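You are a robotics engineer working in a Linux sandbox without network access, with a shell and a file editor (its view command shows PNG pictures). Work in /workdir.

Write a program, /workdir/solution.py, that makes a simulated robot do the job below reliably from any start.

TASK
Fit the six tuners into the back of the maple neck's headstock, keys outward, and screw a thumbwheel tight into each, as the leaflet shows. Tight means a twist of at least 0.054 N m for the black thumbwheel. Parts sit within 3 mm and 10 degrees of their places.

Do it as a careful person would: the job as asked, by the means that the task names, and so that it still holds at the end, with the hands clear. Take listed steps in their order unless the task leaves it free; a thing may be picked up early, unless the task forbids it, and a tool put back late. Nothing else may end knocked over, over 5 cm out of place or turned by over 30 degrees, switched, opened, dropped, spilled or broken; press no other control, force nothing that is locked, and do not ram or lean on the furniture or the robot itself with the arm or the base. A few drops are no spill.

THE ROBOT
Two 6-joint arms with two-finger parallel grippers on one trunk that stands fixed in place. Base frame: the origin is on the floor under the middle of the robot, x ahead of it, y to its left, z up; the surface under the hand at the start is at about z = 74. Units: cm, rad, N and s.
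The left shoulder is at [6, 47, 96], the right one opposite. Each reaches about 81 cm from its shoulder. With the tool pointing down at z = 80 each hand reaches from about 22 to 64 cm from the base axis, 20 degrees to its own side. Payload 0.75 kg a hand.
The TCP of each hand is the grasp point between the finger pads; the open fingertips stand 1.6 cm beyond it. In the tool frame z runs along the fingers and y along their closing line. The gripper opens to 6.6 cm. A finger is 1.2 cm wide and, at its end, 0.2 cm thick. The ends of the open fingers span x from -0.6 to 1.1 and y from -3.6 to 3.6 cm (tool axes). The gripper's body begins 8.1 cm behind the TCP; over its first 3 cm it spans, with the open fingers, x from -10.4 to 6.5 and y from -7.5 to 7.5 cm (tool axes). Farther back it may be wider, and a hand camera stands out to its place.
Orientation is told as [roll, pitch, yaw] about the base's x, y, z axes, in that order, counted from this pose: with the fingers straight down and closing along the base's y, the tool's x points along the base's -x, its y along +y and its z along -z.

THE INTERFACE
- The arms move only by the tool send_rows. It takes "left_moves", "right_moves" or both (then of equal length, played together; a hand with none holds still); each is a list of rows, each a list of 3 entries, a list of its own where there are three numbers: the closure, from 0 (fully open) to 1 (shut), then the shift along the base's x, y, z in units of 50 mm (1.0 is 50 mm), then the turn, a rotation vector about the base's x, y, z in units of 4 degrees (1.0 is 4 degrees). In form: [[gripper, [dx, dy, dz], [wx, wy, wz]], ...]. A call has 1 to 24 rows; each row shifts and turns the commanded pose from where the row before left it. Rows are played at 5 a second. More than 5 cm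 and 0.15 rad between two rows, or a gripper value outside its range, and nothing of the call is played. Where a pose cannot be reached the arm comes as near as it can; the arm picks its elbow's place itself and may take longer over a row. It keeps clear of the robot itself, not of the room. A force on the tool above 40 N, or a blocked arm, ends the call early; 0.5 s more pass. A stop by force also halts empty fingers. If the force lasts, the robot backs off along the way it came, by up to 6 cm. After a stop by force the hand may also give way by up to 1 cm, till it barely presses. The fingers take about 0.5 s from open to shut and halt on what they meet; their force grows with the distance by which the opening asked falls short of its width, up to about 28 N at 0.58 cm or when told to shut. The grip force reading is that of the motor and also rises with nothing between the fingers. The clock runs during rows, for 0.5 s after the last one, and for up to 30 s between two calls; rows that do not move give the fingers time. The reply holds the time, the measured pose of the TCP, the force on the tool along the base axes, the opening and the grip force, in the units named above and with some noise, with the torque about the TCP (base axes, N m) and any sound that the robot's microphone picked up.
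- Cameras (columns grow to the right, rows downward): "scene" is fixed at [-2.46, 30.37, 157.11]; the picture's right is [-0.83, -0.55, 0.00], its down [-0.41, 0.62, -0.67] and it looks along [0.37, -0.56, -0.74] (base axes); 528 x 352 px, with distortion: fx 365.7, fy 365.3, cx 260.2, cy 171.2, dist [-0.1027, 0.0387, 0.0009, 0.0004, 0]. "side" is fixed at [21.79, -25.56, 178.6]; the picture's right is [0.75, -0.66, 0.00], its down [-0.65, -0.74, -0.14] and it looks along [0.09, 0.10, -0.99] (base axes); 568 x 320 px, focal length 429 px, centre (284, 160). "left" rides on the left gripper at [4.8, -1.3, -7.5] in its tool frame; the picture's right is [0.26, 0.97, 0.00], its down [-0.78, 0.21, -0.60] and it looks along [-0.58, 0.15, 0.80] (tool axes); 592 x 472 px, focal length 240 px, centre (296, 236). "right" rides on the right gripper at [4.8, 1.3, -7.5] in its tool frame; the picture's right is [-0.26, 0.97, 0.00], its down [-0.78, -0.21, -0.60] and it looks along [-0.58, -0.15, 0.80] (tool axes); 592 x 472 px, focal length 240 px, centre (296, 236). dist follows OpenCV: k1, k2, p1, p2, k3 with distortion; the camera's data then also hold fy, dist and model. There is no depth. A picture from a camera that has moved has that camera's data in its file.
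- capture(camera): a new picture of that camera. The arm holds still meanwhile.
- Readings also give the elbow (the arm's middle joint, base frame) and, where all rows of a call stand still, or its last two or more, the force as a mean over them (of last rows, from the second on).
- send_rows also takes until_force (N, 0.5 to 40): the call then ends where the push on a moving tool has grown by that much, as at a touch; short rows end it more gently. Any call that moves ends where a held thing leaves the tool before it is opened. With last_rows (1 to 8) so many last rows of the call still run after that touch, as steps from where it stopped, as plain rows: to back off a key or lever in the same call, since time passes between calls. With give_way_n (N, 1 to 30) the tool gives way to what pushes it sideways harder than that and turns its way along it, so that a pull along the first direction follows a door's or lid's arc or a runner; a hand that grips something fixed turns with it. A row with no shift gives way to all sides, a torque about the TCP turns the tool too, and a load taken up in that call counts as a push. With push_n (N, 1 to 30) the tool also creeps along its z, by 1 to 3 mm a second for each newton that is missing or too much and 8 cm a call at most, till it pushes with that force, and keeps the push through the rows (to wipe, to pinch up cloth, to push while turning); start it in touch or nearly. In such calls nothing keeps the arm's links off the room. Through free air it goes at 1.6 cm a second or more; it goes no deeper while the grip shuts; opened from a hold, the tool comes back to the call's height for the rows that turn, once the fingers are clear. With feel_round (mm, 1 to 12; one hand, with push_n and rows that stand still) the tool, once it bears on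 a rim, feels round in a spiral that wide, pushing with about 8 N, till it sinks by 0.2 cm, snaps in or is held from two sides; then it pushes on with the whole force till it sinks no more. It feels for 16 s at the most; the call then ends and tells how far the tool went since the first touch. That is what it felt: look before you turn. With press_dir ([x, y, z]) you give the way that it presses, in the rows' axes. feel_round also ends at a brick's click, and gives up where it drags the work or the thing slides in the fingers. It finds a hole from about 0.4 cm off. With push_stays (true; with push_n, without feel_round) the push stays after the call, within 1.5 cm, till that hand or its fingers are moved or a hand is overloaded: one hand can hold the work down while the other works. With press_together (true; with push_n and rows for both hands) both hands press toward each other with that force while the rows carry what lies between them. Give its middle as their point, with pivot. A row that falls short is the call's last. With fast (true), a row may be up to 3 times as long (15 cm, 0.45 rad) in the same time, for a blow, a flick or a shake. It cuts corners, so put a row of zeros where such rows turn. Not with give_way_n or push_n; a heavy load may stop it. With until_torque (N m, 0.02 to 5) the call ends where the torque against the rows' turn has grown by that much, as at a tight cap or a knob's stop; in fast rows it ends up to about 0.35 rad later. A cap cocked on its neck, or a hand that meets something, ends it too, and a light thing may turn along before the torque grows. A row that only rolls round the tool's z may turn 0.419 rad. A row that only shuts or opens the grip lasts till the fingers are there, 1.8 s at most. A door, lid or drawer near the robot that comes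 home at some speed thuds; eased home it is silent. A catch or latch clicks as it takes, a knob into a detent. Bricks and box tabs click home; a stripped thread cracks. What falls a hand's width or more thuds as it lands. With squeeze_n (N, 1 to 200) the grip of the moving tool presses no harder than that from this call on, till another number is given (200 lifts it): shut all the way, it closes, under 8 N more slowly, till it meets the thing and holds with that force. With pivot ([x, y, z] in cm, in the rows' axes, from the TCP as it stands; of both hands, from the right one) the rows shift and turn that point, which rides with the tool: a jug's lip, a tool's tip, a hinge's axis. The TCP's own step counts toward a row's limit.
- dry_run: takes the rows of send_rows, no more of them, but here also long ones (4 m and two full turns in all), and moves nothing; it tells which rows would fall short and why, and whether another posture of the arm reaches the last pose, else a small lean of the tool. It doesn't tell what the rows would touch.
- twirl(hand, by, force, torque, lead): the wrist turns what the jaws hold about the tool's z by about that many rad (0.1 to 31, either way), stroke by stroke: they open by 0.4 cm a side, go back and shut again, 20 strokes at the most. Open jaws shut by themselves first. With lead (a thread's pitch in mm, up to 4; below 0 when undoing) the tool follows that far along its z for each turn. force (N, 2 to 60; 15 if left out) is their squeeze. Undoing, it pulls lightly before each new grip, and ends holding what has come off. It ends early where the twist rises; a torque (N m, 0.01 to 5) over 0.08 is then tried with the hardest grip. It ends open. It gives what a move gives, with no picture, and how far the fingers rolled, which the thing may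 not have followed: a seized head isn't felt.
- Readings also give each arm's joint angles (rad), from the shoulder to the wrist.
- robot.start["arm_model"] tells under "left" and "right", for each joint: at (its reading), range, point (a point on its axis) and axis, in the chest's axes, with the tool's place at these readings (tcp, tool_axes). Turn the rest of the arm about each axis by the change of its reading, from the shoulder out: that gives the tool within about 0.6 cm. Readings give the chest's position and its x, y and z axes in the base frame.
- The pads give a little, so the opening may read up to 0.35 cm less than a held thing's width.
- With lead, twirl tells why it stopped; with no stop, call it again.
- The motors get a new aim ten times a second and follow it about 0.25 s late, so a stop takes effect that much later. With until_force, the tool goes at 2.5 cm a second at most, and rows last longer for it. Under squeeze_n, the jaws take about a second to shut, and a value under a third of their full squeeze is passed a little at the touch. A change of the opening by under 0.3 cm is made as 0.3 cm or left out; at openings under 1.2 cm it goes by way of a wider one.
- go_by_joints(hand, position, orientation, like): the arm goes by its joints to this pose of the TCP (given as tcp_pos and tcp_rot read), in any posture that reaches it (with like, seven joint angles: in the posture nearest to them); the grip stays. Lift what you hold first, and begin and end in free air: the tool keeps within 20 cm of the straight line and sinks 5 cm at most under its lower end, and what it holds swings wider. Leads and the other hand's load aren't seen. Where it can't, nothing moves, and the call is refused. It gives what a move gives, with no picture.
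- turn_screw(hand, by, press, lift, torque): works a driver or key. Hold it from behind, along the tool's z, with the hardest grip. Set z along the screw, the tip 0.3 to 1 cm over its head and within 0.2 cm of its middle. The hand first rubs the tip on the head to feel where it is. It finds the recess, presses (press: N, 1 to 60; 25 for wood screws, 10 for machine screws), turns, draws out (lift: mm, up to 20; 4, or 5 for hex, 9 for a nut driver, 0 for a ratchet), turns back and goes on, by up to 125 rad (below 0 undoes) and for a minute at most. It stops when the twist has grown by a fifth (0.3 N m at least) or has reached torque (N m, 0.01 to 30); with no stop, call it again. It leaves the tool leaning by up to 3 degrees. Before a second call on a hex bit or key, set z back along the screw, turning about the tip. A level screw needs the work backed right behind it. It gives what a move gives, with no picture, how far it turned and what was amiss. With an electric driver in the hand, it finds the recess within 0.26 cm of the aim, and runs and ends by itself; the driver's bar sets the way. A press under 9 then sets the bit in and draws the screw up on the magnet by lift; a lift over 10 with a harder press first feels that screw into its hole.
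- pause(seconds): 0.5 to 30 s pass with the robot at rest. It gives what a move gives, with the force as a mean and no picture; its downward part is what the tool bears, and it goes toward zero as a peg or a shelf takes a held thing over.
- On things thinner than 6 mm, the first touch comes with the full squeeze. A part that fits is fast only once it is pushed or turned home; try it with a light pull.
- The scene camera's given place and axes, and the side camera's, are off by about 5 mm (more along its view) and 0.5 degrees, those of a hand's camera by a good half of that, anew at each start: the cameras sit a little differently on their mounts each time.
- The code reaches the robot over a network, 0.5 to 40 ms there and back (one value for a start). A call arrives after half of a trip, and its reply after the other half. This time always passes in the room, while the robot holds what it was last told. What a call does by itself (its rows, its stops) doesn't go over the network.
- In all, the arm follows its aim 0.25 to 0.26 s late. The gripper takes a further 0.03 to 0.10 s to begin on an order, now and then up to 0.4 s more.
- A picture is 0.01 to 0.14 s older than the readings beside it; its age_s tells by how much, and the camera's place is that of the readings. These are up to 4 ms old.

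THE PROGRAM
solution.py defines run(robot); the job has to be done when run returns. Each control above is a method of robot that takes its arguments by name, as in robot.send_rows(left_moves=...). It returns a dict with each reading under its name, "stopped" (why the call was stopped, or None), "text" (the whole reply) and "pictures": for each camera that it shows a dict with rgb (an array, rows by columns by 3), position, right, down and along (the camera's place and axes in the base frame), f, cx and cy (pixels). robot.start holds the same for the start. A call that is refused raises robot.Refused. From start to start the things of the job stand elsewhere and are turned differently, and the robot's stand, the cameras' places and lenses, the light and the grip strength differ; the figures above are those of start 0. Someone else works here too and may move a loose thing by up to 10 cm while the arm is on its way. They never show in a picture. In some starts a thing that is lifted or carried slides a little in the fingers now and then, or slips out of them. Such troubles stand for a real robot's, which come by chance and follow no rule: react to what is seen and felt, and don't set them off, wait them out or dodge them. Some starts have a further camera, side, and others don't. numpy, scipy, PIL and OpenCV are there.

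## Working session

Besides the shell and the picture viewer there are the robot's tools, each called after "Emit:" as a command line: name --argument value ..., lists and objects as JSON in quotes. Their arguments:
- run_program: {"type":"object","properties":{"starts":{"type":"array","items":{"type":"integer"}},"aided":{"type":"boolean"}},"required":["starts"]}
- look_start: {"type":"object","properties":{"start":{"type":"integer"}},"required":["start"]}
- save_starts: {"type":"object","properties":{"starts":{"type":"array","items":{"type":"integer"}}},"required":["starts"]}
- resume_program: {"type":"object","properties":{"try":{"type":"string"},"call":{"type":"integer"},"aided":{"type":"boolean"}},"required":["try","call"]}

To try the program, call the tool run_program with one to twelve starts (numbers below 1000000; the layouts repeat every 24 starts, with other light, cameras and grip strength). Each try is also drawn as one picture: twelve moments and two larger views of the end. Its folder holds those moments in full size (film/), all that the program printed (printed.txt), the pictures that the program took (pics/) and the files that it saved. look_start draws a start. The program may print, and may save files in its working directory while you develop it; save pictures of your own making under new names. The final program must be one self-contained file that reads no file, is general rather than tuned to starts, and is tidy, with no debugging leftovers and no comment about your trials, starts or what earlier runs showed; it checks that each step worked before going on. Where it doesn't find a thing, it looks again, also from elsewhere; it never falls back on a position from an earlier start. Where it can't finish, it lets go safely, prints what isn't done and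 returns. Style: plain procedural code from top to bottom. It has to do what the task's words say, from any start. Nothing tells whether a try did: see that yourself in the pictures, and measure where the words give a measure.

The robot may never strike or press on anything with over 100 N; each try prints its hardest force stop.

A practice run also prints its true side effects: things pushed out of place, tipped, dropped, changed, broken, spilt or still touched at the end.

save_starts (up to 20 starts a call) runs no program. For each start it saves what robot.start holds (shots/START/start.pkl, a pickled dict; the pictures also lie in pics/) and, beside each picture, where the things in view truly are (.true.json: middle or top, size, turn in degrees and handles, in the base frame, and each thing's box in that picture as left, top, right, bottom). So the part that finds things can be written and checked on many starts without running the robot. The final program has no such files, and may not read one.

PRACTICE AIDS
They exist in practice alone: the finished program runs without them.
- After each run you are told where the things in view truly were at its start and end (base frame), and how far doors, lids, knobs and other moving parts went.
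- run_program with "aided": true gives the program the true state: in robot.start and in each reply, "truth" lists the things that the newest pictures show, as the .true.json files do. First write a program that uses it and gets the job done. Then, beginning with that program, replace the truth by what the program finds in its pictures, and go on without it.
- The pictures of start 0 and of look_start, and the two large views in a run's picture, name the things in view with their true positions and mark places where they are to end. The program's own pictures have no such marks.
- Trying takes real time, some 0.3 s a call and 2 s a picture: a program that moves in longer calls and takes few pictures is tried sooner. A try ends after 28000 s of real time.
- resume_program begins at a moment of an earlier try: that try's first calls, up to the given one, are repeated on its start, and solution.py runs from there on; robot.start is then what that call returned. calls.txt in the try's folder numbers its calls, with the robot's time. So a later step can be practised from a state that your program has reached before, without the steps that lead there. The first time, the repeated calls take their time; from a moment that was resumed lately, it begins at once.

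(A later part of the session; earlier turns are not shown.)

```bash
cd /workdir; cat src/f_*.py src/g_*.py
```

```text
# ---------------------------------------------------------------- choosing grips

def wheel_grips():
    """Ways to hold a thumbwheel, as (middle of the fingertips, approach, closing line, width, cost)."""
    options = [([0.33, 0, 0.47], [-1, 0, 0], [0, 0, 1], 0.66, 2)]
    for degrees in range(0, 181, 5):
        s, c = np.sin(np.radians(degrees)), np.cos(np.radians(degrees))
        height = min(0.47 - 0.55 * c + 0.2 * s * c, 0.62 - 0.47 * s if degrees > 100 else 1)
        options.append(([-0.45 * s, 0, height], [-s, 0, -c], [0, 1, 0], 1.8, 0))
    return options


def tuner_grips():
    """The same for a tuner: by the box's face or corner, end to end, by the drum, key, bushing or post."""
    options = []

    def add(skew, tips, approach, closing, width, cost):
        rot = about_z(-np.radians(skew))
        options.append((rot @ tips, rot @ approach, rot @ closing, width, cost))

    for degrees in range(-135, 136, 5):
        s, c = np.sin(np.radians(degrees)), np.cos(np.radians(degrees))
        height = 0.18 + 0.47 * abs(s) + 0.4 * max(-c, 0)
        if -65 <= degrees <= 60:
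            add(0, [-0.19, 0.15 - 0.6 * s, height], [0, -s, -c], [1, 0, 0], 2.24, 0)
        add(0, [-0.3 - 0.55 * s, 1.48, height], [-s, 0, -c], [0, 1, 0], 4.8, 1.5)
        if 30 <= degrees <= 65:
            add(-23, [-0.7, 1.635, height], [-s, 0, -c], [0, 1, 0], 5.15, 4)
        for skew, depth in ((-8, 0.3), (0, 0.42), (10, 0.45), (20, 0.42)) if degrees >= 20 else ():
            add(skew, [0.47 * abs(c) - depth, 0, height], [-s, 0, -c], [0, 1, 0], 1.85, 8 - 10 * depth + 0.1 * abs(skew))
        if abs(degrees) <= 120 and degrees % 10 == 0:
            add(0, [-0.93 - 0.4 * s, 3.1 - 0.4 * c, 0.48], [-s, -c, 0], [0, 0, 1], 0.68, 0.7)
        for skew in range(-33, 30, 12) if degrees >= 80 and degrees % 10 == 0 else ():
            add(skew, [-0.4 * s, 0, -1.75 - 0.4 * c], [-s, 0, -c], [0, 1, 0], 0.5, 2)
            add(skew + 180, [-0.4 * s, 0, -1.85 - 0.4 * c], [-s, 0, -c], [0, 1, 0], 0.5, 2)
            if degrees >= 90:
                add(skew, [-0.4 * s, 0, -0.9 - 0.6 * c], [-s, 0, -c], [0, 1, 0], 0.92, 2.5)
    for degrees in (30, 40, 45, 50, 55, 57.5, 60, 62.5):
        s, c = np.sin(np.radians(degrees)), np.cos(np.radians(degrees))
        for skew in (-20, -27, -35):
            for depth, rise_ in ((0.8, 0), (0.8, 0.3), (0.55, 0.3)):
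                add(skew, [-0.26, depth, 0.18 + 0.47 * s + rise_], [0, s, -c], [1, 0, 0], 2.38, 8 - 5 * depth + 3 * rise_)
    return options


def all_grips(kind):
    """The hand's poses in a part's frame, with the camera on either side."""
    mirror = np.array([1, -1 if kind == "bass" else 1, 1])
    grips = []
    for tips, approach, closing, width, cost in wheel_grips() if kind == "wheel" else tuner_grips():
        z = mirror * approach
        for y in (mirror * closing, -mirror * closing):
            grips.append(SimpleNamespace(point=mirror * tips - 0.4 * z, rot=np.transpose([np.cross(y, z), y, z]),
                                         width=width, cost=cost))
    return grips


GRIPS = {kind: all_grips(kind) for kind in KINDS}


def hand_at(part, hold):
    return part.point + part.rot @ hold.point, part.rot @ hold.rot


def pose_costs(arm, prisms, points, rots, openings):
    """How awkward each pose of the hand is: by lean, reach and clearance. Infinite where it won't do."""
    costs = np.full(len(points), np.inf)
    lean, askew = np.degrees(np.arccos(np.clip(-rots[:, 2, 2], -1, 1))), np.abs(rots[:, 2, 1])
    tried = np.nonzero((lean < MOST_LEAN) & (askew < 0.6))[0]
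    if len(tried):
        spare = np.min([room(arm, points[tried] + height * UP, rots[tried]) for height in (0, 2, 4)], axis=0)
        q = inverse(arm, points[tried], rots[tried])[0]
        above = inverse(arm, points[tried] * [1, 1, 0] + (FACE_Z + 7) * UP, rots[tried], q[:, 3])[0]
        smooth = (q[:, 4] * above[:, 4] > 0) & (np.abs(q[:, 3] - above[:, 3]) < 0.8)
        wrist = 0.15 * (q[:, 3] ** 2 + q[:, 5] ** 2) + 2 * (q[:, 4] < 0)
        costs[tried] = np.where((spare > -0.5) & smooth, 4 * np.exp(-np.maximum(spare, -1) / 1.2) + wrist, np.inf)
        costs[tried] += 20 * np.maximum(0.1 - spare, 0)
    costs += (lean / 60) ** 2 + 0.1 * np.maximum(lean - 55, 0) + 20 * np.maximum(askew - 0.4, 0)
    costs += 2 * np.maximum(rots[:, 2, 0], 0)
    tried = np.nonzero(np.isfinite(costs))[0]
    padding = np.float32(0.1 + 0.035 * np.linalg.norm(HAND_POINTS, axis=1))
    for first in range(0, len(tried), 200):
        some = tried[first:first + 200]
        hand = HAND_POINTS + (openings[some, None] / 2 * HAND_SIDES)[..., None] * [0, 1, 0]
        hand = np.float32(points[some, None] + hand @ rots[some].transpose(0, 2, 1))
        near = prisms[beside(prisms, points[some]).min(0) < 18]
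        above = hand[..., 2:] - np.float32(near[:, -1])
        aside = beside(near, hand)
        gaps = np.hypot(np.maximum(aside, 0), np.maximum(above, 0)) + np.minimum(np.maximum(aside, above), 0)
        gaps = (gaps - padding[:, None]).min(1)
        costs[some] += np.where(gaps.min(1) > -0.35, 1.5 * np.exp(-np.maximum(gaps, -1) / 0.3).sum(1), np.inf)
        costs[some] += 25 * np.maximum(-0.1 - gaps.min(1), 0)
    return costs


def hold_costs(arm, prisms, parts, holds, gap):
    """The costs of the hand at each part (rows) in each grip (columns), open by a gap."""
    rots = np.array([part.rot for part in parts])[:, None]
    points = np.array([part.point for part in parts])[:, None] + (rots @ np.array([hold.point for hold in holds])[..., None])[..., 0]
    rots = rots @ np.array([hold.rot for hold in holds])
    openings = np.tile([hold.width + gap for hold in holds], len(parts))
    return pose_costs(arm, prisms, points.reshape(-1, 3), rots.reshape(-1, 3, 3), openings).reshape(len(parts), -1)


def alike(part):
    """The poses in which a part fills the same room."""
    return [new_part(part.kind, part.point, part.rot @ about_z(angle), part.sunk)
            for angle in np.radians(np.arange(0, 360, 10) if part.kind == "wheel" else [0])]


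def free_spots(bench, prisms):
    """Five roomy places on the mat, not far from the headstock."""
    points = bench_grid(bench.head, TABLE_Z)[24::6, 80:-40:6].reshape(-1, 3)
    points = points[points[:, 0] < bench.head.point[0]]
    worth = np.minimum(beside(prisms[1:], points).min(1), 6) - 0.05 * np.linalg.norm(points - bench.head.point, axis=1)
    spots = []
    for _ in range(5):
        spots.append(points[worth.argmax()])
        worth[np.linalg.norm(points - spots[-1], axis=1) < 5] = -99
    return spots


def stopovers(bench, kind, prisms):
    """Poses on free patches of the mat, where a part can be laid down and taken anew."""
    poses = []
    for spot in free_spots(bench, prisms):
        for up in STOPOVER_RESTS[kind]:
            lying = resting(kind, up, TABLE_Z)
            shape = np.vstack(PIECES[kind]) @ lying.rot.T
            for rot in (about_z(yaw) for yaw in np.radians(np.arange(0, 360, 15))):
                point = lying.point + (spot - rot @ (shape.min(0) + shape.max(0)) / 2) * [1, 1, 0]
                if beside(prisms[1:], point + shape[::9] @ rot.T).min() > 0.8:
                    poses.append(new_part(kind, point, rot @ lying.rot))
    return poses


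def choose(arm, bench, kind, prisms, holds, so_far, goals):
    """The grip and the pose to take a part to next: a goal or, where that is too awkward, a stopover.

    Returns the grip's index and the pose, or None.
    """
    costs = hold_costs(arm, prisms, goals, holds, RELEASE_GAP) + so_far
    costs += [[20 * (beside(prisms[prisms[:, -1] > goal.point[2] + 0.4], goal.point).min() < 1.2 and kind != "wheel")]
              for goal in goals]
    targets = list(goals)
    stops = stopovers(bench, kind, prisms) if costs.min() > STOPOVER_COST + 4 else []
    if stops:
        finish = hold_costs(arm, prisms, goals, GRIPS[kind], RELEASE_GAP).min(0) + [hold.cost for hold in GRIPS[kind]]
        ending = [hold for hold, cost in zip(GRIPS[kind], finish) if np.isfinite(cost)]
        usable = np.nonzero(np.isfinite(so_far))[0]
        if ending and len(usable):
            retake = (hold_costs(arm, prisms, stops, ending, TAKE_GAP) + finish[np.isfinite(finish)]).min(1)
            more = np.full((len(stops), len(holds)), np.inf)
            more[:, usable] = hold_costs(arm, prisms, stops, [holds[k] for k in usable], RELEASE_GAP)
            costs, targets = np.vstack([costs, more + so_far + retake[:, None] + STOPOVER_COST]), targets + stops
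    row, column = np.unravel_index(costs.argmin(), costs.shape)
    return (column, targets[row], costs.min()) if np.isfinite(costs.min()) else None


def plan_take(arm, bench, part, goals):
    """The part's pose (one of those alike) and the grip in which to take it; None if there is none."""
    prisms, poses, holds = obstacles(bench, part), alike(part), GRIPS[part.kind]
    costs = hold_costs(arm, prisms, poses, holds, TAKE_GAP) + [hold.cost for hold in holds]
    costs += bench.luck.uniform(0, 2 * np.clip(bench.setbacks - 2, 0, 4), costs.shape)
    choice = choose(arm, bench, part.kind, prisms, holds, costs.min(0), goals)
    return choice and (poses[costs[:, choice[0]].argmin()], holds[choice[0]], choice[1], choice[2])


def plan_push(arm, bench, part):
    """How shut fingers can best push a hemmed-in part to more room: their first place, their way and their axes."""
    others, middle = obstacles(bench, part), middle_of(part)
    shape = part.point + np.vstack(PIECES[part.kind]) @ part.rot.T
    walls, level = others[others[:, -1] > shape[:, 2].min() + 0.5], shape[:, 2].min()
    rots = np.array([leaning(heading, lean) for heading in range(-90, 151, 30) for lean in (0, 15, 30, 45)])
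    options = []
    for axes in map(about_z, np.radians(np.arange(0, 360, 15))):
        local, way = (shape - middle) @ axes, PUSH_LENGTH * axes[:, 0]
        start = np.r_[middle[:2], level + 1] + (local[np.abs(local[:, 1]) < 0.8, 0].min() - 1) * axes[:, 0]
        gaps = [beside(walls, shape[::5] + share * way).min() for share in (0, 0.25, 0.5, 0.8)]
        if min(gaps) > min(gaps[0], 0.5) - 0.3:
            costs = sum(pose_costs(arm, prisms, np.tile(start + share * way, (len(rots), 1)), rots, np.zeros(len(rots)))
                        for share, prisms in ((0, obstacles(bench)), (0.5, others), (1, others)))
            options.append((costs.min() - 4 * min(gaps[-1], 3), start, way, rots[costs.argmin()]))
    cost, *push = min(options, key=lambda option: option[0], default=[np.inf])
    return push if np.isfinite(cost) else None


def tuner_seat(bench, hole):
    seat = new_part(KINDS[hole // 3], bench.head.point + bench.head.rot @ POST_HOLES[hole],
                    bench.head.rot @ about_z(-np.pi / 2), sunk=True)
    seat.hole = hole
    return seat


def wheel_seats(bench, hole):
    """The poses of a thumbwheel just entered in a tuner."""
    seats = alike(new_part("wheel", [*bench.tuners[hole].point[:2], FACE_Z + WHEEL_ENTERED], np.eye(3), sunk=True))
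    for seat in seats:
        seat.hole = hole
    return seats




# ---------------------------------------------------------------- looking about

def find_headstock(arm):
    """Search the bench for the headstock, and calibrate the arm on it. None if it isn't seen."""
    for x, y in [(x, y) for y in (-8, -22, 4, -36) for x in (52, 63, 42)]:
        view = look_at(arm, np.array([x, y, FACE_Z]), 20)
        if arm.mount is arm.given_mount:
            calibrate_mount(arm, [view])
            place_view(arm, view)
        sighting = camera_over_headstock(view)
        if sighting is None:
            continue
        middle = np.r_[(view.position - view.axes @ sighting[1].T @ sighting[0])[:2], FACE_Z]
        views = [view] + [look_at(arm, middle, distance, swing, lean) for swing, lean, distance in CALIBRATION_VIEWS]
        sightings = [(view, sighting) for view, sighting in zip(views, map(camera_over_headstock, views)) if sighting]
        if len(sightings) > 3:
            return calibrate(arm, sightings)
    return None


def survey(arm, bench):
    """Look over the mat for the blocks and the loose parts; after the first time from other sides, and past the neck."""
    swing, columns = (0, 25, -25)[bench.surveys % 3], (4, -10, -25)[bench.surveys == 0:]
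    bench.surveys += 1
    views = [look_at(arm, np.r_[bench.head.point[:2] + [x, y], TABLE_Z], 27, swing, 8)
             for k, y in enumerate((14, 4, -6, -17, -29, -42)) for x in columns[::(-1) ** k]]
    bench.blocks, bench.loose = find_blocks(views, bench.head), []
    note_parts(views, bench)


def look_round(arm, target):
    """Close views of a place from three sides, the nearest side first."""
    order = 1 if (arm.point - target) @ about_z(np.radians(bearing(arm, target)))[:, 1] + arm.q[3] < 0 else -1
    return [look_at(arm, target, distance, swing, lean) for swing, lean, distance in CLOSE_VIEWS[::order]]


def inspect(arm, bench, part):
    """Look closely at a loose part and its neighbours. Returns it as now seen, or None if it is gone."""
    spot = middle_of(part)
    views = look_round(arm, spot)
    seen = identify(views, spot, guesses_on(level_under(bench, spot, 0.2), ["wheel"] if part.kind == "wheel" else KINDS[:2]))
    others = [other for other in bench.loose if other is not part]
    for other in others:
        if sum(sees(view, middle_of(other)[None])[0] for view in views) > 1:
            again = fit_part(other, views)
            if belief(again) > 0.75:
                other.point, other.rot = again.point, again.rot
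    if belief(seen) < 0.66:
        bench.loose = others
        return None
    seen = fit_part(seen, views)
    bench.loose = [other for other in others if not overlap(other, seen)] + [seen]
    note_parts(views, bench)
    return seen


def track_neck(bench, views):
    """Follow the neck, which may slide along its cradle, by its holes or by the tuners in it."""
    seats = [tuner_seat(bench, hole) for hole in range(6) if bench.tuners[hole]]

    def refit(slide, some):
        return [fit_part(new_part(seat.kind, seat.point + slide * bench.head.rot[:, 1], seat.rot, True), views)
                for seat in some]

    if seats:
        slide = 0
        if np.median([tuner.score for tuner in refit(0, seats)]) < 0.5:
            slide = max(np.arange(-2, 2.1, 0.4), key=lambda slide: sum(tuner.score for tuner in refit(slide, seats)))
        shifts = [tuner.point - seat.point for tuner, seat in zip(refit(slide, seats), seats) if tuner.score > 0.45]
    else:
        shifts = [view.position - bench.head.rot @ sighting[0] - bench.head.point
                  for view, sighting in zip(views, map(camera_over_headstock, views)) if sighting]
    shift = np.median(shifts, axis=0) * [1, 1, 0] if shifts else np.zeros(3)
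    if np.linalg.norm(shift) > 0.12:
        for thing in [bench.head] + fitted_parts(bench):
            thing.point = thing.point + shift


def is_seated(seat, tuner):
    off, askew = tuner.point - seat.point, np.degrees(turn_vector(tuner.rot @ seat.rot.T))
    return (tuner.score > 0.42 and np.linalg.norm(off[:2]) < 0.45 and abs(off[2]) < 0.2
            and np.linalg.norm(askew[:2]) < 6 and abs(askew[2]) < 9)


def wheel_on(tuner, views):
    """The thumbwheel that stands in a tuner, or None."""
    guesses = [new_part("wheel", tuner.point + height * UP, np.eye(3), True) for height in (1.4, 1.7, 2.0)]
    wheel = max((fit_part(guess, views, (0.15, 0.15, 0.3, 0.05, 0.05, 0.05)) for guess in guesses), key=belief)
    off = wheel.point - tuner.point
    return wheel if wheel.score > 0.6 and np.linalg.norm(off[:2]) < 0.25 and 1.2 < off[2] < 2.05 else None


def review(arm, bench, hole):
    """Look closely at a hole of the headstock, and note what is in it and what lies about."""
    views = look_round(arm, bench.head.point + bench.head.rot @ POST_HOLES[hole] * 0.7 + UP)
    track_neck(bench, views)
    seat = tuner_seat(bench, hole)
    tuner = fit_part(seat, views)
    wheel = wheel_on(tuner, views) if bench.tuners[hole] or any(bench.entered) else None
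    if wheel is None and (not is_seated(seat, tuner) or tuner.score < 0.6):
        tuner = max(tuner, identify(views, middle_of(seat), guesses_on(FACE_Z, [seat.kind])), key=belief)
    seated = wheel is not None or is_seated(seat, tuner)
    bench.tuners[hole], bench.wheels[hole] = tuner if seated else None, wheel
    if wheel is None:
        bench.turns[hole] = 0
    bench.loose = [part for part in bench.loose if not overlap(part, seat)]
    if not seated and belief(tuner) > 0.56 and not any(overlap(tuner, part) for part in fitted_parts(bench)):
        bench.loose.append(tuner)
    note_parts(views, bench)
```

```bash
cd /workdir; cat src/h_*.py src/z_dev.py src/x3.py src/x10.py; cat ed.py sm.sh an.sh lg.sh rs.py
```

```text
# ---------------------------------------------------------------- handling parts

def held_part(arm):
    rot = arm.rot @ arm.held.rot.T
    return new_part(arm.held.kind, arm.point - rot @ arm.held.point, rot)


def check_hold(arm, view):
    """Look how the part really sits between the fingers. False if it isn't there."""
    if abs(arm.opening - arm.held.width) > 0.35:
        return False
    part, fits = held_part(arm), []
    for x, z, pivot in [(0, 0, 0)] + [(x, z, pivot) for x in (-0.4, 0, 0.4) for z in (0, 0.4) for pivot in (-0.3, 0, 0.3)]:
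        swing = turn(pivot * arm.rot[:, 1])
        guess = new_part(part.kind, arm.point + arm.rot @ [x, 0, z] + swing @ (part.point - arm.point), swing @ part.rot)
        fits.append(fit_part(guess, [view], (0.25, 0.08, 0.25, 0.05, 0.15, 0.08), arm.rot))
        fits[-1].score -= 0.2 * np.linalg.norm([x, z, pivot])
        if fits[0].score > 0.75:
            break
    best = max(fits, key=lambda fit: fit.score)
    if best.score > 0.4:
        # One picture tells little about depth, so a small shift along the line of sight is left out.
        sight = unit(view.point - view.position)
        shift = sight * np.clip((hand_at(best, arm.held)[0] - view.point) @ sight, -0.3, 0.3)
        arm.held.point, arm.held.rot = (view.point + shift - best.point) @ best.rot, best.rot.T @ view.rot
    return True


def still_there(part, view):
    return fit_part(part, [view], (0.1, 0.1, 0.1, 0.05, 0.05, 0.05)).score > 0.3


def take(arm, bench, part, pose, hold):
    """Pick up a part, standing in a pose, with a grip. False if that didn't work."""
    point, rot = hand_at(pose, hold)
    if not travel(arm, point + 3 * UP, rot, hold.width + TAKE_GAP) or not still_there(pose, snap(arm)):
        return False
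    if not (move_to(arm, point + 1.2 * UP, rot, 0.1, 0.4) and move_to(arm, point, rot)):
        rise(arm, 2)
        return False
    grip(arm, 0, squeeze_n=SQUEEZE[part.kind])
    if abs(arm.opening - hold.width) > 0.3:
        grip(arm, hold.width + TAKE_GAP)
        rise(arm, 2)
        return False
    slip = (arm.point - point) @ rot * [1, 0, 1]
    arm.held = SimpleNamespace(kind=part.kind, point=hold.point + hold.rot @ slip, rot=hold.rot, width=hold.width)
    height = 3.3 if part.sunk and part.kind != "wheel" else 1.5
    rise(arm, height)
    if arm.point[2] < point[2] + height - 1 and abs(arm.opening - hold.width) < 0.35:
        let_go(arm)
        return False
    bench.loose = [other for other in bench.loose if other is not part]
    if part.sunk and part.kind != "wheel" and part.rot[2, 2] > 0.995 and abs(part.point[2] - BLOCKS[0][1]) < 0.25:
        bench.berths.append(new_part(part.kind, part.point, about_z(turn_vector(part.rot)[2]), sunk=True))
    return True


def let_go(arm):
    relax(arm)
    grip(arm, arm.held.width + RELEASE_GAP)
    arm.held = None
    rise(arm, 2)


def heights_over(target):
    """The heights at which a part pauses on its way down: a tuner's post enters first, then its bushing."""
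    return (3.3, 2.95, 1.25) if target.sunk and target.kind != "wheel" else (1.4, 0.85)


def free_place(arm, bench):
    """The held part as it is, on a free patch of the mat."""
    part = held_part(arm)
    lowest = min((np.vstack(PIECES[part.kind]) @ part.rot[2]).min(),
                 arm.point[2] - part.point[2] + (HAND_POINTS @ arm.rot[2]).min() - 0.2)
    places = [new_part(part.kind, spot - lowest * UP, about_z(yaw) @ part.rot)
              for spot in free_spots(bench, obstacles(bench)) for yaw in np.radians(np.arange(0, 360, 30))]
    return max(places, key=lambda place: min(room(arm, *hand_at(place, arm.held)), 3))


def berths_for(bench, kind):
    return [berth for berth in bench.berths if berth.kind == kind]


def carry(arm, bench, goals, target):
    """Bring the held part over a target, or over another if it has shifted too much in the fingers.

    Returns the pose that it is over, or None if the part is lost.
    """
    prisms = obstacles(bench)

    def cost():
        return min(hold_costs(arm, prisms, [target], [arm.held], RELEASE_GAP)[0, 0], 99)

    bearable = 1.5 * min(cost(), 40) + 5
    for _ in range(4):
        view = snap(arm)
        if not check_hold(arm, view):
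            return None
        if cost() > bearable:
            choices = (choose(arm, bench, arm.held.kind, prisms, [arm.held], np.zeros(1), some)
                       for some in (goals, berths_for(bench, arm.held.kind)) if some)
            target = next((choice[1] for choice in choices if choice), None) or free_place(arm, bench)
            bearable = 1.5 * cost() + 5
        point, rot = hand_at(target, arm.held)
        point = point + heights_over(target)[0] * UP
        if np.linalg.norm(point - arm.point) < 1 and np.linalg.norm(turn_vector(rot @ arm.rot.T)) < 0.15:
            break
        travel(arm, point, rot)
    if target.kind == "wheel" and target.sunk:
        tuner = fit_part(bench.tuners[target.hole], [view], (0.2, 0.2, 0.05, 0.01, 0.01, 0.03))
        if tuner.score > 0.45:
            target.point = np.r_[tuner.point[:2], target.point[2]]
    return target


def feel_for_hole(arm):
    """Feel round while pressing down and a little inward, since the soft arm yields outward."""
    inward = about_z(np.radians(bearing(arm, arm.point))) @ [-PRESS_SLANT, 0, -1]
    play(arm, [arm.aim] * 10, push_n=3, feel_round=2.5, press_dir=unit(inward).tolist())
    arm.aim, arm.way, arm.doubt = arm.q, np.zeros(6), 1


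def insert(arm, seat):
    """Lower the held part into its seat; a tuner feels for the hole. False if it hasn't so much as entered."""
    point, rot = hand_at(seat, arm.held)
    heights = heights_over(seat)
    if not move_to(arm, point + heights[1] * UP, rot, 0.06, 0.2):
        return False
    if seat.kind == "wheel":
        glide(arm, point - 0.5 * UP, rot)
        return np.linalg.norm((arm.point - point)[:2]) < 0.5 and -0.4 < (arm.point - point)[2] < 0.25
    move_to(arm, point + heights[2] * UP, rot, 0.08, 0.25)
    for twist in (0, 0, 0.07, -0.07):
        off = arm.point - point
        if not 0.2 < off[2] < 2 or np.linalg.norm(off[:2]) > 0.8 or abs(arm.opening - arm.held.width) > 0.2:
            break
        if twist and off[2] < 0.6:
            glide(arm, *hand_at(new_part(seat.kind, seat.point - 0.4 * UP, about_z(twist) @ seat.rot), arm.held))
        else:
            feel_for_hole(arm)
    off = arm.point - point
    return np.linalg.norm(off[:2]) < 0.7 and -0.4 < off[2] < 1.5


def lay_down(arm, bench, place):
    point, rot = hand_at(place, arm.held)
    if np.linalg.norm(point - arm.point) > 3:
        travel(arm, point + 1.4 * UP, rot)
    if move_to(arm, point + 0.6 * UP, rot, 0.3, 0.3):
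        glide(arm, point - 0.2 * UP, rot, 0.3)
    part = held_part(arm)
    part.score = 1
    bench.loose.append(part)
    let_go(arm)


def pick_part(arm, bench, goals):
    """The loose part to take toward one of the goals: one on the headstock, or else the easiest."""
    options = []
    for part in bench.loose:
        in_berth = part.sunk and goals[0].hole is None
        plan = part.kind == goals[0].kind and not in_berth and plan_take(arm, bench, part, goals)
        if plan:
            options.append((plan[3] + 20 * (part.point[2] < FACE_Z - 0.3) + 100 * max(0.72 - belief(part), 0), part))
    return min(options, key=lambda option: option[0])[1] if options else None


def next_move(arm, bench, hole):
    """The part to take for a hole, or None, and the goals to take it toward.

    A tuner that can't get to its hole from where it lies goes by way of a hole in its block.
    """
    if bench.tuners[hole]:
        choices = [wheel_seats(bench, hole)]
    else:
        seats = [tuner_seat(bench, other) for other in ORDER if other // 3 == hole // 3 and not bench.tuners[other]]
        choices = [seats[:1], berths_for(bench, seats[0].kind), seats[1:]]
    for goals in filter(None, choices):
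        part = pick_part(arm, bench, goals)
        if part:
            return part, goals
    return max((part for part in bench.loose if part.kind == choices[0][0].kind), key=belief, default=None), choices[0]


def put_in(arm, bench, goals, target):
    """Set the held part in at a target, or lay it down there, and see what has come of it."""
    for _ in range(4):
        over = carry(arm, bench, goals, target)
        if over is None:
            arm.held = None
            if target.hole is not None and np.linalg.norm(arm.point - target.point) < 6:
                review(arm, bench, target.hole)
            return survey(arm, bench)
        target = over
        if not target.sunk:
            return lay_down(arm, bench, target)
        if insert(arm, target):
            let_go(arm)
            break
        rise(arm, max(target.point[2] + heights_over(target)[0] - held_part(arm).point[2], 0.5))
    else:
        lay_down(arm, bench, free_place(arm, bench))
    if target.hole is None:
        bench.berths = [berth for berth in bench.berths if berth is not target]
        inspect(arm, bench, target)
    else:
        review(arm, bench, target.hole)


def push_clear(arm, bench, part):
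    push = plan_push(arm, bench, part)
    if push:
        start, way, rot = push
        if travel(arm, start + 3 * UP, rot, 0) and move_to(arm, start, rot, 0.15, 0.2) and glide(arm, start + way, rot, 0.3):
            part.point = part.point + 0.85 * way
        rise(arm, 3)


def bring(arm, bench, hole):
    """Take the next part for a hole one step on its way."""
    known, goals = next_move(arm, bench, hole)
    part = known and inspect(arm, bench, known)
    if part is None:
        if known is None or belief(known) > 0.75:
            survey(arm, bench)
    elif goals[0].hole is not None and is_seated(goals[0], part):
        review(arm, bench, goals[0].hole)
    elif part.kind == known.kind:
        plan = plan_take(arm, bench, part, goals)
        if plan and take(arm, bench, part, *plan[:2]):
            put_in(arm, bench, goals, plan[2])
        elif not part.sunk and (not plan or bench.setbacks % 4 == 3):
            push_clear(arm, bench, part)


# ---------------------------------------------------------------- screwing

def turning_pose(middle, hold, heading):
    return hand_at(new_part("wheel", middle, about_z(np.radians(heading + 180))), hold)


def plan_strokes(arm, bench, hole):
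    """The grip that gives the longest stroke for the least lean, and the headings that the stroke runs through."""
    middle = tuner_seat(bench, hole).point + WHEEL_HOME * UP
    headings = bearing(arm, middle) + np.arange(90, -91, -5)
    poses = [new_part("wheel", middle, about_z(np.radians(heading + 180))) for heading in headings]
    holds = [hold for hold in GRIPS["wheel"] if hold.rot[0, 0] > 0.3 and hold.width > 1]
    costs = hold_costs(arm, obstacles(bench, bench.tuners[hole], bench.wheels[hole]), poses, holds, STROKE_GAP)
    options = []
    for hold, column in zip(holds, costs.T):
        for first in range(len(headings)):
            for last in range(first + 2, min(first + 27, len(headings))):
                worth = (last - first) / (2 + column[first:last + 1].max()) / (1.3 - hold.rot[0, 2])
                options.append((worth, hold, headings[first:last + 1]))
    worth, hold, headings = max(options, key=lambda option: option[0])
    return (hold, headings) if worth > 0 else None


def stroke(arm, middle, hold, headings):
    """Turn a thumbwheel clockwise once through the headings, pressing a little, and swing back over it.

    Returns by how many turns the fingers went round with it, 0 if they didn't get hold of it.
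    """
    point, rot = turning_pose(middle, hold, headings[0])
    if arm.doubt >= 1 or np.linalg.norm(point - arm.point) > 3:
        travel(arm, point + 1.2 * UP, rot, hold.width + STROKE_GAP)
    turned = 0
    if settle(arm, point + 1.2 * UP, rot, 0.25, 0.5) and move_to(arm, point, rot, 0.15, 0.22):
        grip(arm, 0, squeeze_n=SQUEEZE["wheel"])
        if abs(arm.opening - hold.width) < 0.15 and arm.point[2] > point[2] - 0.4:
            before = arm.rot
            poses = [turning_pose(middle - 0.8 * UP, hold, heading) for heading in headings[1:]]
            if play(arm, led(arm, joint_path(arm, poses, arm.q[3]))) and abs(arm.opening - hold.width) < 0.15:
                turned = -turn_vector(arm.rot @ before.T)[2] / (2 * np.pi)
        grip(arm, hold.width + STROKE_GAP)
        if not turned:
            move_to(arm, middle + arm.rot @ hold.rot.T @ hold.point, arm.rot, 0.2, 0.3)
    if turned:
        back = [(0.6, headings[-1])] + [(1.2, heading) for heading in np.r_[headings[:0:-2], headings[0]]]
        poses = [turning_pose(middle + lift * UP, hold, heading) for lift, heading in back]
        play(arm, led(arm, joint_path(arm, poses, arm.q[3])))
    else:
        rise(arm, 2)
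    return turned


def tighten(arm, bench, hole):
    """Screw a thumbwheel to near its stop or, from there, on past it; and see that it has gone down."""
    if bench.turns[hole] == 0:
        bench.entered[hole] = bench.wheels[hole].point[2]
    plan = plan_strokes(arm, bench, hole)
    middle = np.r_[bench.tuners[hole].point[:2], FACE_Z + WHEEL_HOME + 0.1]
    goal = NEAR_STOP if bench.turns[hole] < NEAR_STOP else PAST_STOP
    while plan and bench.turns[hole] < goal:
        turned = stroke(arm, middle, *plan)
        if turned < 0.01:
            break
        bench.turns[hole] += turned
    review(arm, bench, hole)
    down = max(bench.entered[hole] - 0.1, FACE_Z + WHEEL_HOME + 0.08)
    if bench.turns[hole] >= PAST_STOP and bench.wheels[hole].point[2] > down:
        bench.turns[hole] = 0


# ---------------------------------------------------------------- the job

def new_bench(head):
    """What is known of the work. Berths are the holes in the block that tuners have come out of."""
    return SimpleNamespace(head=head, blocks=[], loose=[], berths=[], tuners=[None] * 6, wheels=[None] * 6,
                           turns=[0] * 6, entered=[0] * 6, surveys=0, setbacks=0, luck=np.random.default_rng(0))


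def open_holes(bench):
    """The holes that lack a tuner, then those that lack a tight thumbwheel, in the leaflet's order."""
    return ([hole for hole in ORDER if bench.tuners[hole] is None]
            + [hole for hole in ORDER if bench.turns[hole] < PAST_STOP])


def next_step(arm, bench):
    hole = open_holes(bench)[0]
    if bench.wheels[hole]:
        tighten(arm, bench, hole)
    else:
        bring(arm, bench, hole)
    if not open_holes(bench):
        for hole in ORDER:
            review(arm, bench, hole)


def work(arm, bench):
    """Go on step by step till all is done, or many steps in a row have brought nothing."""
    best = 0
    while open_holes(bench) and bench.setbacks < MOST_SETBACKS:
        next_step(arm, bench)
        progress = len(fitted_parts(bench)) + sum(bench.turns)
        bench.setbacks = 0 if progress > best else bench.setbacks + 1
        best = max(best, progress)


def report(bench):
    for hole in ORDER:
        place = f"{('far', 'near')[hole // 3]} side, hole {hole % 3 + 1} from the nut"
        if bench.tuners[hole] is None:
            print(f"Not done: no tuner in the {place}.")
        elif bench.turns[hole] < PAST_STOP:
            print(f"Not done: no tight thumbwheel in the {place}.")


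def run(robot):
    arm = take_arm(robot)
    home = arm.point, arm.rot
    head = find_headstock(arm)
    if head is None:
        print("Not done: the headstock was not found.")
    else:
        bench = new_bench(head)
        survey(arm, bench)
        work(arm, bench)
        report(bench)
    travel(arm, *home, FULL_OPENING)


# ---- dev
import pickle,time,base64,zlib
np.set_printoptions(precision=2,suppress=True,linewidth=200)
_print=print;OUT=open('out.txt','w')
def print(*a,**k): _print(*a,file=OUT,flush=True)
LOG=[];TAG=[''];G=SimpleNamespace(arm=None,bench=None,d=np.zeros(3),n=0)
_snap=snap;_play=play
class Proxy:
    def __init__(s,r): s.r=r;s.start=r.start;s.Refused=r.Refused;s.truth=r.start.get('truth') or []
    def __getattr__(s,k):
        f=getattr(s.r,k)
        def call(**a):
            c=f(**a);G.n+=1;s.truth=c.get('truth') or []
            if k=='capture': s.raw=c['pictures'][a['camera']]
            return c
        return call
def state(arm): return pickle.loads(pickle.dumps({k:v for k,v in vars(arm).items() if k not in('robot','reading')}))
def bstate():
    if G.bench is None: return None
    def cl(x):
        if isinstance(x,list): return [cl(y) for y in x]
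        if isinstance(x,SimpleNamespace): return SimpleNamespace(**{k:cl(v) for k,v in vars(x).items() if k!='views'})
        return x.copy() if isinstance(x,np.ndarray) else x
    return cl(G.bench)
def snap(arm):
    v=_snap(arm);d={k:x for k,x in vars(v).items() if k not in('rgb','tone','free','corners')}
    pic=dict(arm.robot.raw);pic['rgb']=cv2.imencode('.png',pic['rgb'])[1]
    LOG.append(dict(kind='pic',tag=TAG[0],view=d,pic=pic,truth=arm.robot.truth,arm=state(arm),t=arm.reading['time'],n=G.n,bench=bstate()));return v
def play(arm,aims,opening=None,**o):
    r=_play(arm,aims,opening,**o)
    x=[l for l in arm.reading['text'].split('\n') if not l.startswith(('left','right','chest','time'))]
    x=[l for l in x if not l.startswith('stops so far')]
    if x and ('push_n' not in o or 'limit' in str(x) or 'VERB' in globals()): print('!!',G.n,TAG[0],arm.reading['time'],x)
    LOG.append(dict(kind='go',tag=TAG[0],arm=state(arm),t=arm.reading['time'],n=G.n,truth=arm.robot.truth,text=x,rd={k:v for k,v in arm.reading.items() if k.startswith('right')}));return r
def dump(): pickle.dump(LOG,open('log.pkl','wb'))
def desc(R): return f"h{np.degrees(np.arctan2(R[1,2],R[0,2])):.0f} l{np.degrees(np.arccos(-R[2,2])):.0f}{' flip' if R[2,0]>.05 else ''} s{np.degrees(np.arcsin(R[2,1])):.0f}"
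def centre(p): return p.point+(p.rot@[-.4,1.45*(1 if p.kind=='treble' else -1),-.6] if p.kind!='wheel' else 0)
def tr(p):
    T=[t for t in G.arm.robot.truth if t['name'].startswith({'wheel':'black'}.get(p.kind,p.kind))]
    if not T: return ''
    t=min(T,key=lambda t:np.linalg.norm(t['centre']-centre(p)+G.d));return f" |true{np.array(t['centre'])+G.d-centre(p)} y{t['yaw']:.0f} t{t['tilt']}"
def pd(p,t=True):
    if p is None: return 'None'
    return f"{p.kind[0]}{'*' if p.sunk else ''}{p.point} y{np.degrees(np.arctan2(p.rot[1,0],p.rot[0,0])):.0f} t{np.degrees(np.arccos(np.clip(p.rot[2,2],-1,1))):.0f} s{p.score:.2f}"+(f" hole{p.hole}" if p.hole is not None else '')+(tr(p) if t else '')
def wrap(name,show,tag=True):
    if name not in globals(): return
    f=globals()[name]
    def g(*a,**k):
        old=TAG[0]
        if tag: TAG[0]=name
        t=time.process_time();r=f(*a,**k);TAG[0]=old
        s=show(r,*a)
        if s is not None: print(f"[{G.n} {G.arm.reading['time']:.0f}s c{time.process_time()-t:.0f}] {name}: {s}",flush=True)
        return r
    globals()[name]=g
def sh_head(r,arm):
    n=[t for t in arm.robot.start.get('truth') or [] if 'neck' in t['name']]
    if n and r: G.d=np.r_[r.point[:2]-np.array(n[0]['centre'][:2])-[0,24.2],0]
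    return r and f"{r.point} yaw {np.degrees(turn_vector(r.rot)[2]):.1f} d{G.d} err{arm.joint_error*1000}"
def sh_hold(r,arm,v):
    p=held_part(arm);return f"{r} open{arm.opening} at{(p.point-arm.point)@arm.rot} hold{arm.held.point} z{arm.held.rot[:,2]} {pd(p)}"
wrap('find_headstock',sh_head)
wrap('survey',lambda r,arm,b:f"{[x[[0,1,6]].round(1).tolist() for x in b.blocks]}"+''.join('\n     '+pd(p) for p in b.loose))
wrap('inspect',lambda r,arm,b,p:f"{pd(r)} n={len(b.loose)}")
wrap('take',lambda r,arm,b,p,pose,hold:f"{r} w{hold.width} {desc(hand_at(pose,hold)[1])} open{arm.opening} "+(pd(held_part(arm)) if arm.held else ''))
wrap('still_there',lambda r,p,v:(lambda s:f"{r} {s:.2f}" if s<.6 else None)(fit_part(p,[v],(0.1, 0.1, 0.1, 0.05, 0.05, 0.05)).score),False)
wrap('check_hold',sh_hold,False)
wrap('carry',lambda r,arm,*a:pd(r,False)+' '+desc(arm.rot))
wrap('feel_for_hole',lambda r,arm:f"{pd(held_part(arm))}")
wrap('move_to',lambda r,arm,p,*a:None if r else f'FAILED off{arm.point-p}',False)
wrap('lay_down',lambda r,arm,b,p:pd(b.loose[-1]))
wrap('insert',lambda r,arm,t:f"{r} off{held_part(arm).point-t.point} {pd(held_part(arm))}")
wrap('plan_push',lambda r,*a:r and f'{r[0]} {r[1]} {desc(r[2])}' or 'NONE')
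wrap('let_go',lambda r,*a:None)
wrap('stroke',lambda r,*a:None if r else 'FAILED')
wrap('tighten',lambda r,*a:None)
wrap('plan_strokes',lambda r,*a:r and f"l{np.degrees(np.arccos(-r[0].rot[2,2])):.0f} {r[1][[0,-1]]}" or 'NONE')
wrap('review',lambda r,arm,b,h:f"{h} head{b.head.point[:2]} true{[(np.array(t['centre'])+G.d+[0,24.2,1])[:2] for t in arm.robot.truth if 'neck' in t['name']][:1]} n={len(b.loose)} {pd(b.tuners[h])}"+(f"\n        {pd(b.wheels[h])}" if b.wheels[h] else ''))
def mark(r,arm,b,*a):
    LOG.append(dict(kind='mark',n=G.n,arm=state(arm),bench=bstate(),d=G.d));return f"MARK {''.join(str(sum(bool(x[h]) for x in(b.tuners,b.wheels,[t>=PAST_STOP for t in b.turns]))) for h in range(6))} turns{np.round(b.turns,1)}"
wrap('next_step',mark)
def resume(robot,blob):
    e=pickle.loads(zlib.decompress(base64.b64decode(blob)));G.n=e['n'];G.d=e['d']
    arm=SimpleNamespace(robot=robot,**e['arm']);arm.reading=robot.start;note_reading(arm,robot.start);G.arm=arm;G.bench=e['bench'];return arm,e['bench']
def begin(robot):
    arm=G.arm=take_arm(robot)
    head=find_headstock(arm)
    bench=G.bench=new_bench(head)
    survey(arm,bench);print(mark(0,arm,bench),G.n);return arm,bench
MOST_SETBACKS=globals().get('MS',8)
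def run(robot):
    robot=Proxy(robot)
    try:
        arm,bench=resume(robot,BLOB) if 'BLOB' in globals() else begin(robot)
        work(arm,bench)
        travel(arm,np.array([44,-38,103.]),TOOL_DOWN,FULL_OPENING)
        _print('END',mark(0,arm,bench),arm.reading['time'])
    finally: dump()
def run(robot):
    robot=Proxy(robot)
    try:
        arm,bench=resume(robot,BLOB)
        p=held_part(arm);bench.loose=[x for x in bench.loose if np.linalg.norm((x.point-p.point)[:2])>1.5]
        hole=open_holes(bench)[0];seat=tuner_seat(bench,hole)
        put_in(arm,bench,[seat],seat);print(mark(0,arm,bench))
        for _ in range(NSTEP): next_step(arm,bench)
    finally: dump()
NSTEP=3
def sub(f,a,b,n=1):
    s=open('src/'+f).read(); assert s.count(a)>=1,(f,a); open('src/'+f,'w').write(s.replace(a,b) if n==0 else s.replace(a,b,n))
def func(f,name,new):
    import re
    s=open('src/'+f).read(); m=re.search(r'^def '+name+r'\(.*?(?=\n\n\n|\Z)',s,re.S|re.M); assert m,name
    open('src/'+f,'w').write(s[:m.start()]+new.strip('\n')+('\n' if m.end()==len(s) else '')+s[m.end():])
#!/bin/bash
# short log
grep -v "^     [wtb]\|^        w\|check_hold: True\|plan_strokes\|carry: [tbw]\|\['stops so far[^']*'\]$" runs/$1/out.txt | sed -E 's/ c[0-9]+\]/]/; s/head\[.*n=[0-9]+//; s/s0.00 //; s/next_step: //; s/turns\[.*//; s/ +/ /g; s/the commanded pose.*//' | awk '/MARK/{printf " => %s\n",$NF;next}{printf "%s%s",(NR>1&&p?"\n   ":""),substr($0,1,'${2:-135}');p=1;next}' | grep -v '^ *$'
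#!/bin/bash
# anomalies only
for r in "$@"; do echo "== $r"; ./sm.sh $r ${W:-120} | grep -E "FAIL|False|None|NONE|!!|survey|plan_push|still_there|lay_down" | tail -n +2; done
#!/bin/bash
awk -v a=$2 -v b=$3 '{n=substr($1,2)+0} n>=a&&n<=b&&/^\[/' runs/$1/out.txt | sed -E 's/ c[0-9]+\]/]/; s/s0.00 //; s/ +/ /g; s/open.*z\[[^]]*\]//; s/turns\[.*//; s/head\[.*n=[0-9]+//' | cut -c1-${4:-150}
# rs.py run call exp : dev build that resumes from a mark or any logged call
import sys,pickle,zlib,base64,os,sol
L=pickle.load(open(f'runs/{sys.argv[1]}/log.pkl','rb'));M=[e for e in L if e['kind']=='mark'];n=int(sys.argv[2])
e=[e for e in M if e['n']==n]
if e: e=e[0]
else:
    print([e['n'] for e in M])
    e=dict(n=n,arm=[e for e in L if e['n']==n][-1]['arm'],bench=[e for e in L if e['n']<=n and e.get('bench')][-1]['bench'],d=M[0]['d'])
os.system(f'./b.sh {sys.argv[3]}')
open('solution.py','a').write('\nBLOB=%r\n'%base64.b64encode(zlib.compress(pickle.dumps(e))))
```

```bash
cd /workdir; ./sm.sh 033_start98 150 | head -80; cat t42.py; ls runs | tail -20
```

```text
[20 24s] find_headstock: [64.61 -4.8 78.6 ] yaw 0.0 d[0. 0. 0.] err[ -6.62 10.68 -18.6 25.85 0.4 24.59]
   [44 52s] survey: [[48.6, -26.8, 75.6], [51.6, -0.5, 77.2]] => 000000
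   [50 80s] inspect: t*[54.8 -5.6 77.11] y-80 t1 s0.79 |true[-0.27 -0.15 0.06] y-80 t0 n=12
   [61 98s] take: True w2.38 h45 l64 s0 open2.42 t[54.92 -5.79 80.03] y-81 t1 |true[-0.3 -0.15 0.14] y-82 t0
   [80 131s] feel_for_hole: t[67.1 -0.96 78.55] y-88 t5 |true[-0.17 -0.21 0.33] y-96 t8
   [80 131s] insert: True off[-0.21 -0.16 -0.05] t[67.1 -0.96 78.55] y-88 t5 |true[-0.17 -0.21 0.33] y-96 t8
   [91 148s] review: 2 None => 000000
   [97 160s] inspect: t*[53.83 -0.25 77.16] y-80 t0 s0.77 |true[-0.28 -0.11 0.04] y-80 t0 n=12
   [115 185s] take: True w2.38 h45 l60 s-0 open2.42 t[53.88 -0.42 80.22] y-80 t0 |true[-0.24 -0.12 0.09] y-81 t0
   [129 202s] move_to: FAILED off[ 0.26 -0.02 0.75]
   [129 202s] insert: False off[ 0.27 -0.01 3.7 ] t[67.76 -0.69 82.3 ] y-90 t1 |true[-0.32 -0.41 -0.21] y-110 t13
   [131 203s] check_hold: False open1.75 at[ 1.05 -0.33 0.44] hold[-0.36 -0.09 1.12] z[-0.5 0.72 -0.49] t[67.65 -0.59 82.53] y-90 t0 |true[-0.3 -0.52 -0.
   [131 203s] carry: None h35 l61 s-1
   [137 212s] review: 2 t*[67.47 -0.76 78.63] y-89 t4 s0.65 |true[-0.28 -0.18 0.15] y-89 t6
   [173 252s] survey: [[51.5, -0.4, 77.2], [48.8, -26.9, 75.6]] => 001000
   [179 276s] inspect: t[37.74 -0. 75.38] y95 t90 s0.80 |true[-0.3 -0.25 0.09] y97 t90 n=11
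   [191 297s] take: True w0.68 h110 l1 s0 open0.57 t[37.79 0.01 76.8 ] y96 t90 |true[-0.36 -0.16 0.07] y96 t90
   [201 314s] lay_down: t[ 49.01 -40.22 75.53] y10 t90 s1.00 |true[-0.44 -0.13 -0.05] y9 t90 => 001000
   [207 329s] inspect: t[ 49.1 -40.26 75.56] y6 t90 s0.80 |true[-0.53 -0.1 -0.08] y9 t90 n=11
   [222 352s] take: True w1.85 h107 l46 flip s-8 open1.75 t[ 48.92 -40.36 76.84] y8 t90 |true[-0.55 -0.1 -0.15] y10 t90
   [233 388s] feel_for_hole: t[54.53 -5.69 77.16] y-83 t2 |true[-0.45 0.01 -0.02] y-83 t1
   [233 388s] insert: True off[-0.26 -0.09 0.05] t[54.53 -5.69 77.16] y-83 t2 |true[-0.45 0.01 -0.02] y-83 t1
   [244 404s] inspect: t*[54.41 -5.6 77.15] y-83 t1 s0.80 |true[-0.31 -0.18 0.03] y-83 t0 n=11 => 001000
   [250 412s] inspect: t*[54.4 -5.6 77.17] y-83 t1 s0.80 |true[-0.3 -0.18 0.01] y-83 t0 n=11
   [266 436s] take: True w2.38 h34 l58 s0 open2.45 t[54.52 -5.88 80.17] y-84 t1 |true[-0.23 -0.07 0. ] y-82 t2
   [281 460s] feel_for_hole: t[67.33 -4.86 78.45] y-91 t4 |true[-0.22 -0.04 0.14] y-88 t0
   [281 460s] insert: True off[-0.16 -0.18 -0.15] t[67.33 -4.86 78.45] y-91 t4 |true[-0.22 -0.04 0.14] y-88 t0
   [291 474s] review: 1 t*[67.41 -4.72 78.63] y-88 t2 s0.71 |true[-0.24 -0.25 -0.04] y-88 t0 => 011000
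   [298 488s] inspect: None n=9 => 011000
   [334 529s] survey: [[51.3, -0.4, 77.2], [48.5, -26.7, 75.6]] => 011000
   [371 583s] survey: [[51.3, -0.4, 77.2], [48.5, -26.9, 75.6]] => 011000
   [407 636s] survey: [[51.5, -0.7, 77.2], [48.8, -26.9, 75.6]] => 011000
   [443 691s] survey: [[51.3, -0.4, 77.2], [48.5, -26.7, 75.6]] => 011000
   [480 743s] survey: [[51.3, -0.4, 77.2], [48.5, -26.9, 75.6]] => 011000
   [516 795s] survey: [[51.5, -0.7, 77.2], [48.8, -26.9, 75.6]] => 011000
   [553 848s] survey: [[51.3, -0.4, 77.2], [48.5, -26.7, 75.6]] => 011000
from off import *
L=load(sys.argv[1]);a,b=int(sys.argv[2]),int(sys.argv[3]);prev=None
for e in L:
    if e['kind']=='go' and a<=e['n']<=b:
        A=mkarm(e);s=''
        if A.held is not None:
            p=held_part(A);c=p.point+(p.rot@[-.4,1.45*(1 if p.kind=='treble' else -1),-.6] if p.kind!='wheel' else 0);last=c
            s=f"part{p.point.round(2)} r{np.degrees(turn_vector(p.rot@about_z(np.pi/2))).round(0)}"
        else: c=A.point
        t=min(e['truth'],key=lambda t:np.linalg.norm(t['centre']-c))
        print(e['n'],e['tag'][:5],s or A.point.round(2),'dq',((A.q-prev.q)*1000).round() if prev else '','lead',((A.aim-A.q-softness(A.q)[0])*1000).round(),'o',A.opening,t['centre'],t['yaw'],t['tilt']);prev=A
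030_start14
030_start2
030_start7
031_start101
031_start102
031_start104
031_start106
031_start107
031_start111
031_start117
031_start119
032_start7
033_start100
033_start103
033_start108
033_start110
033_start113
033_start114
033_start116
033_start98
```

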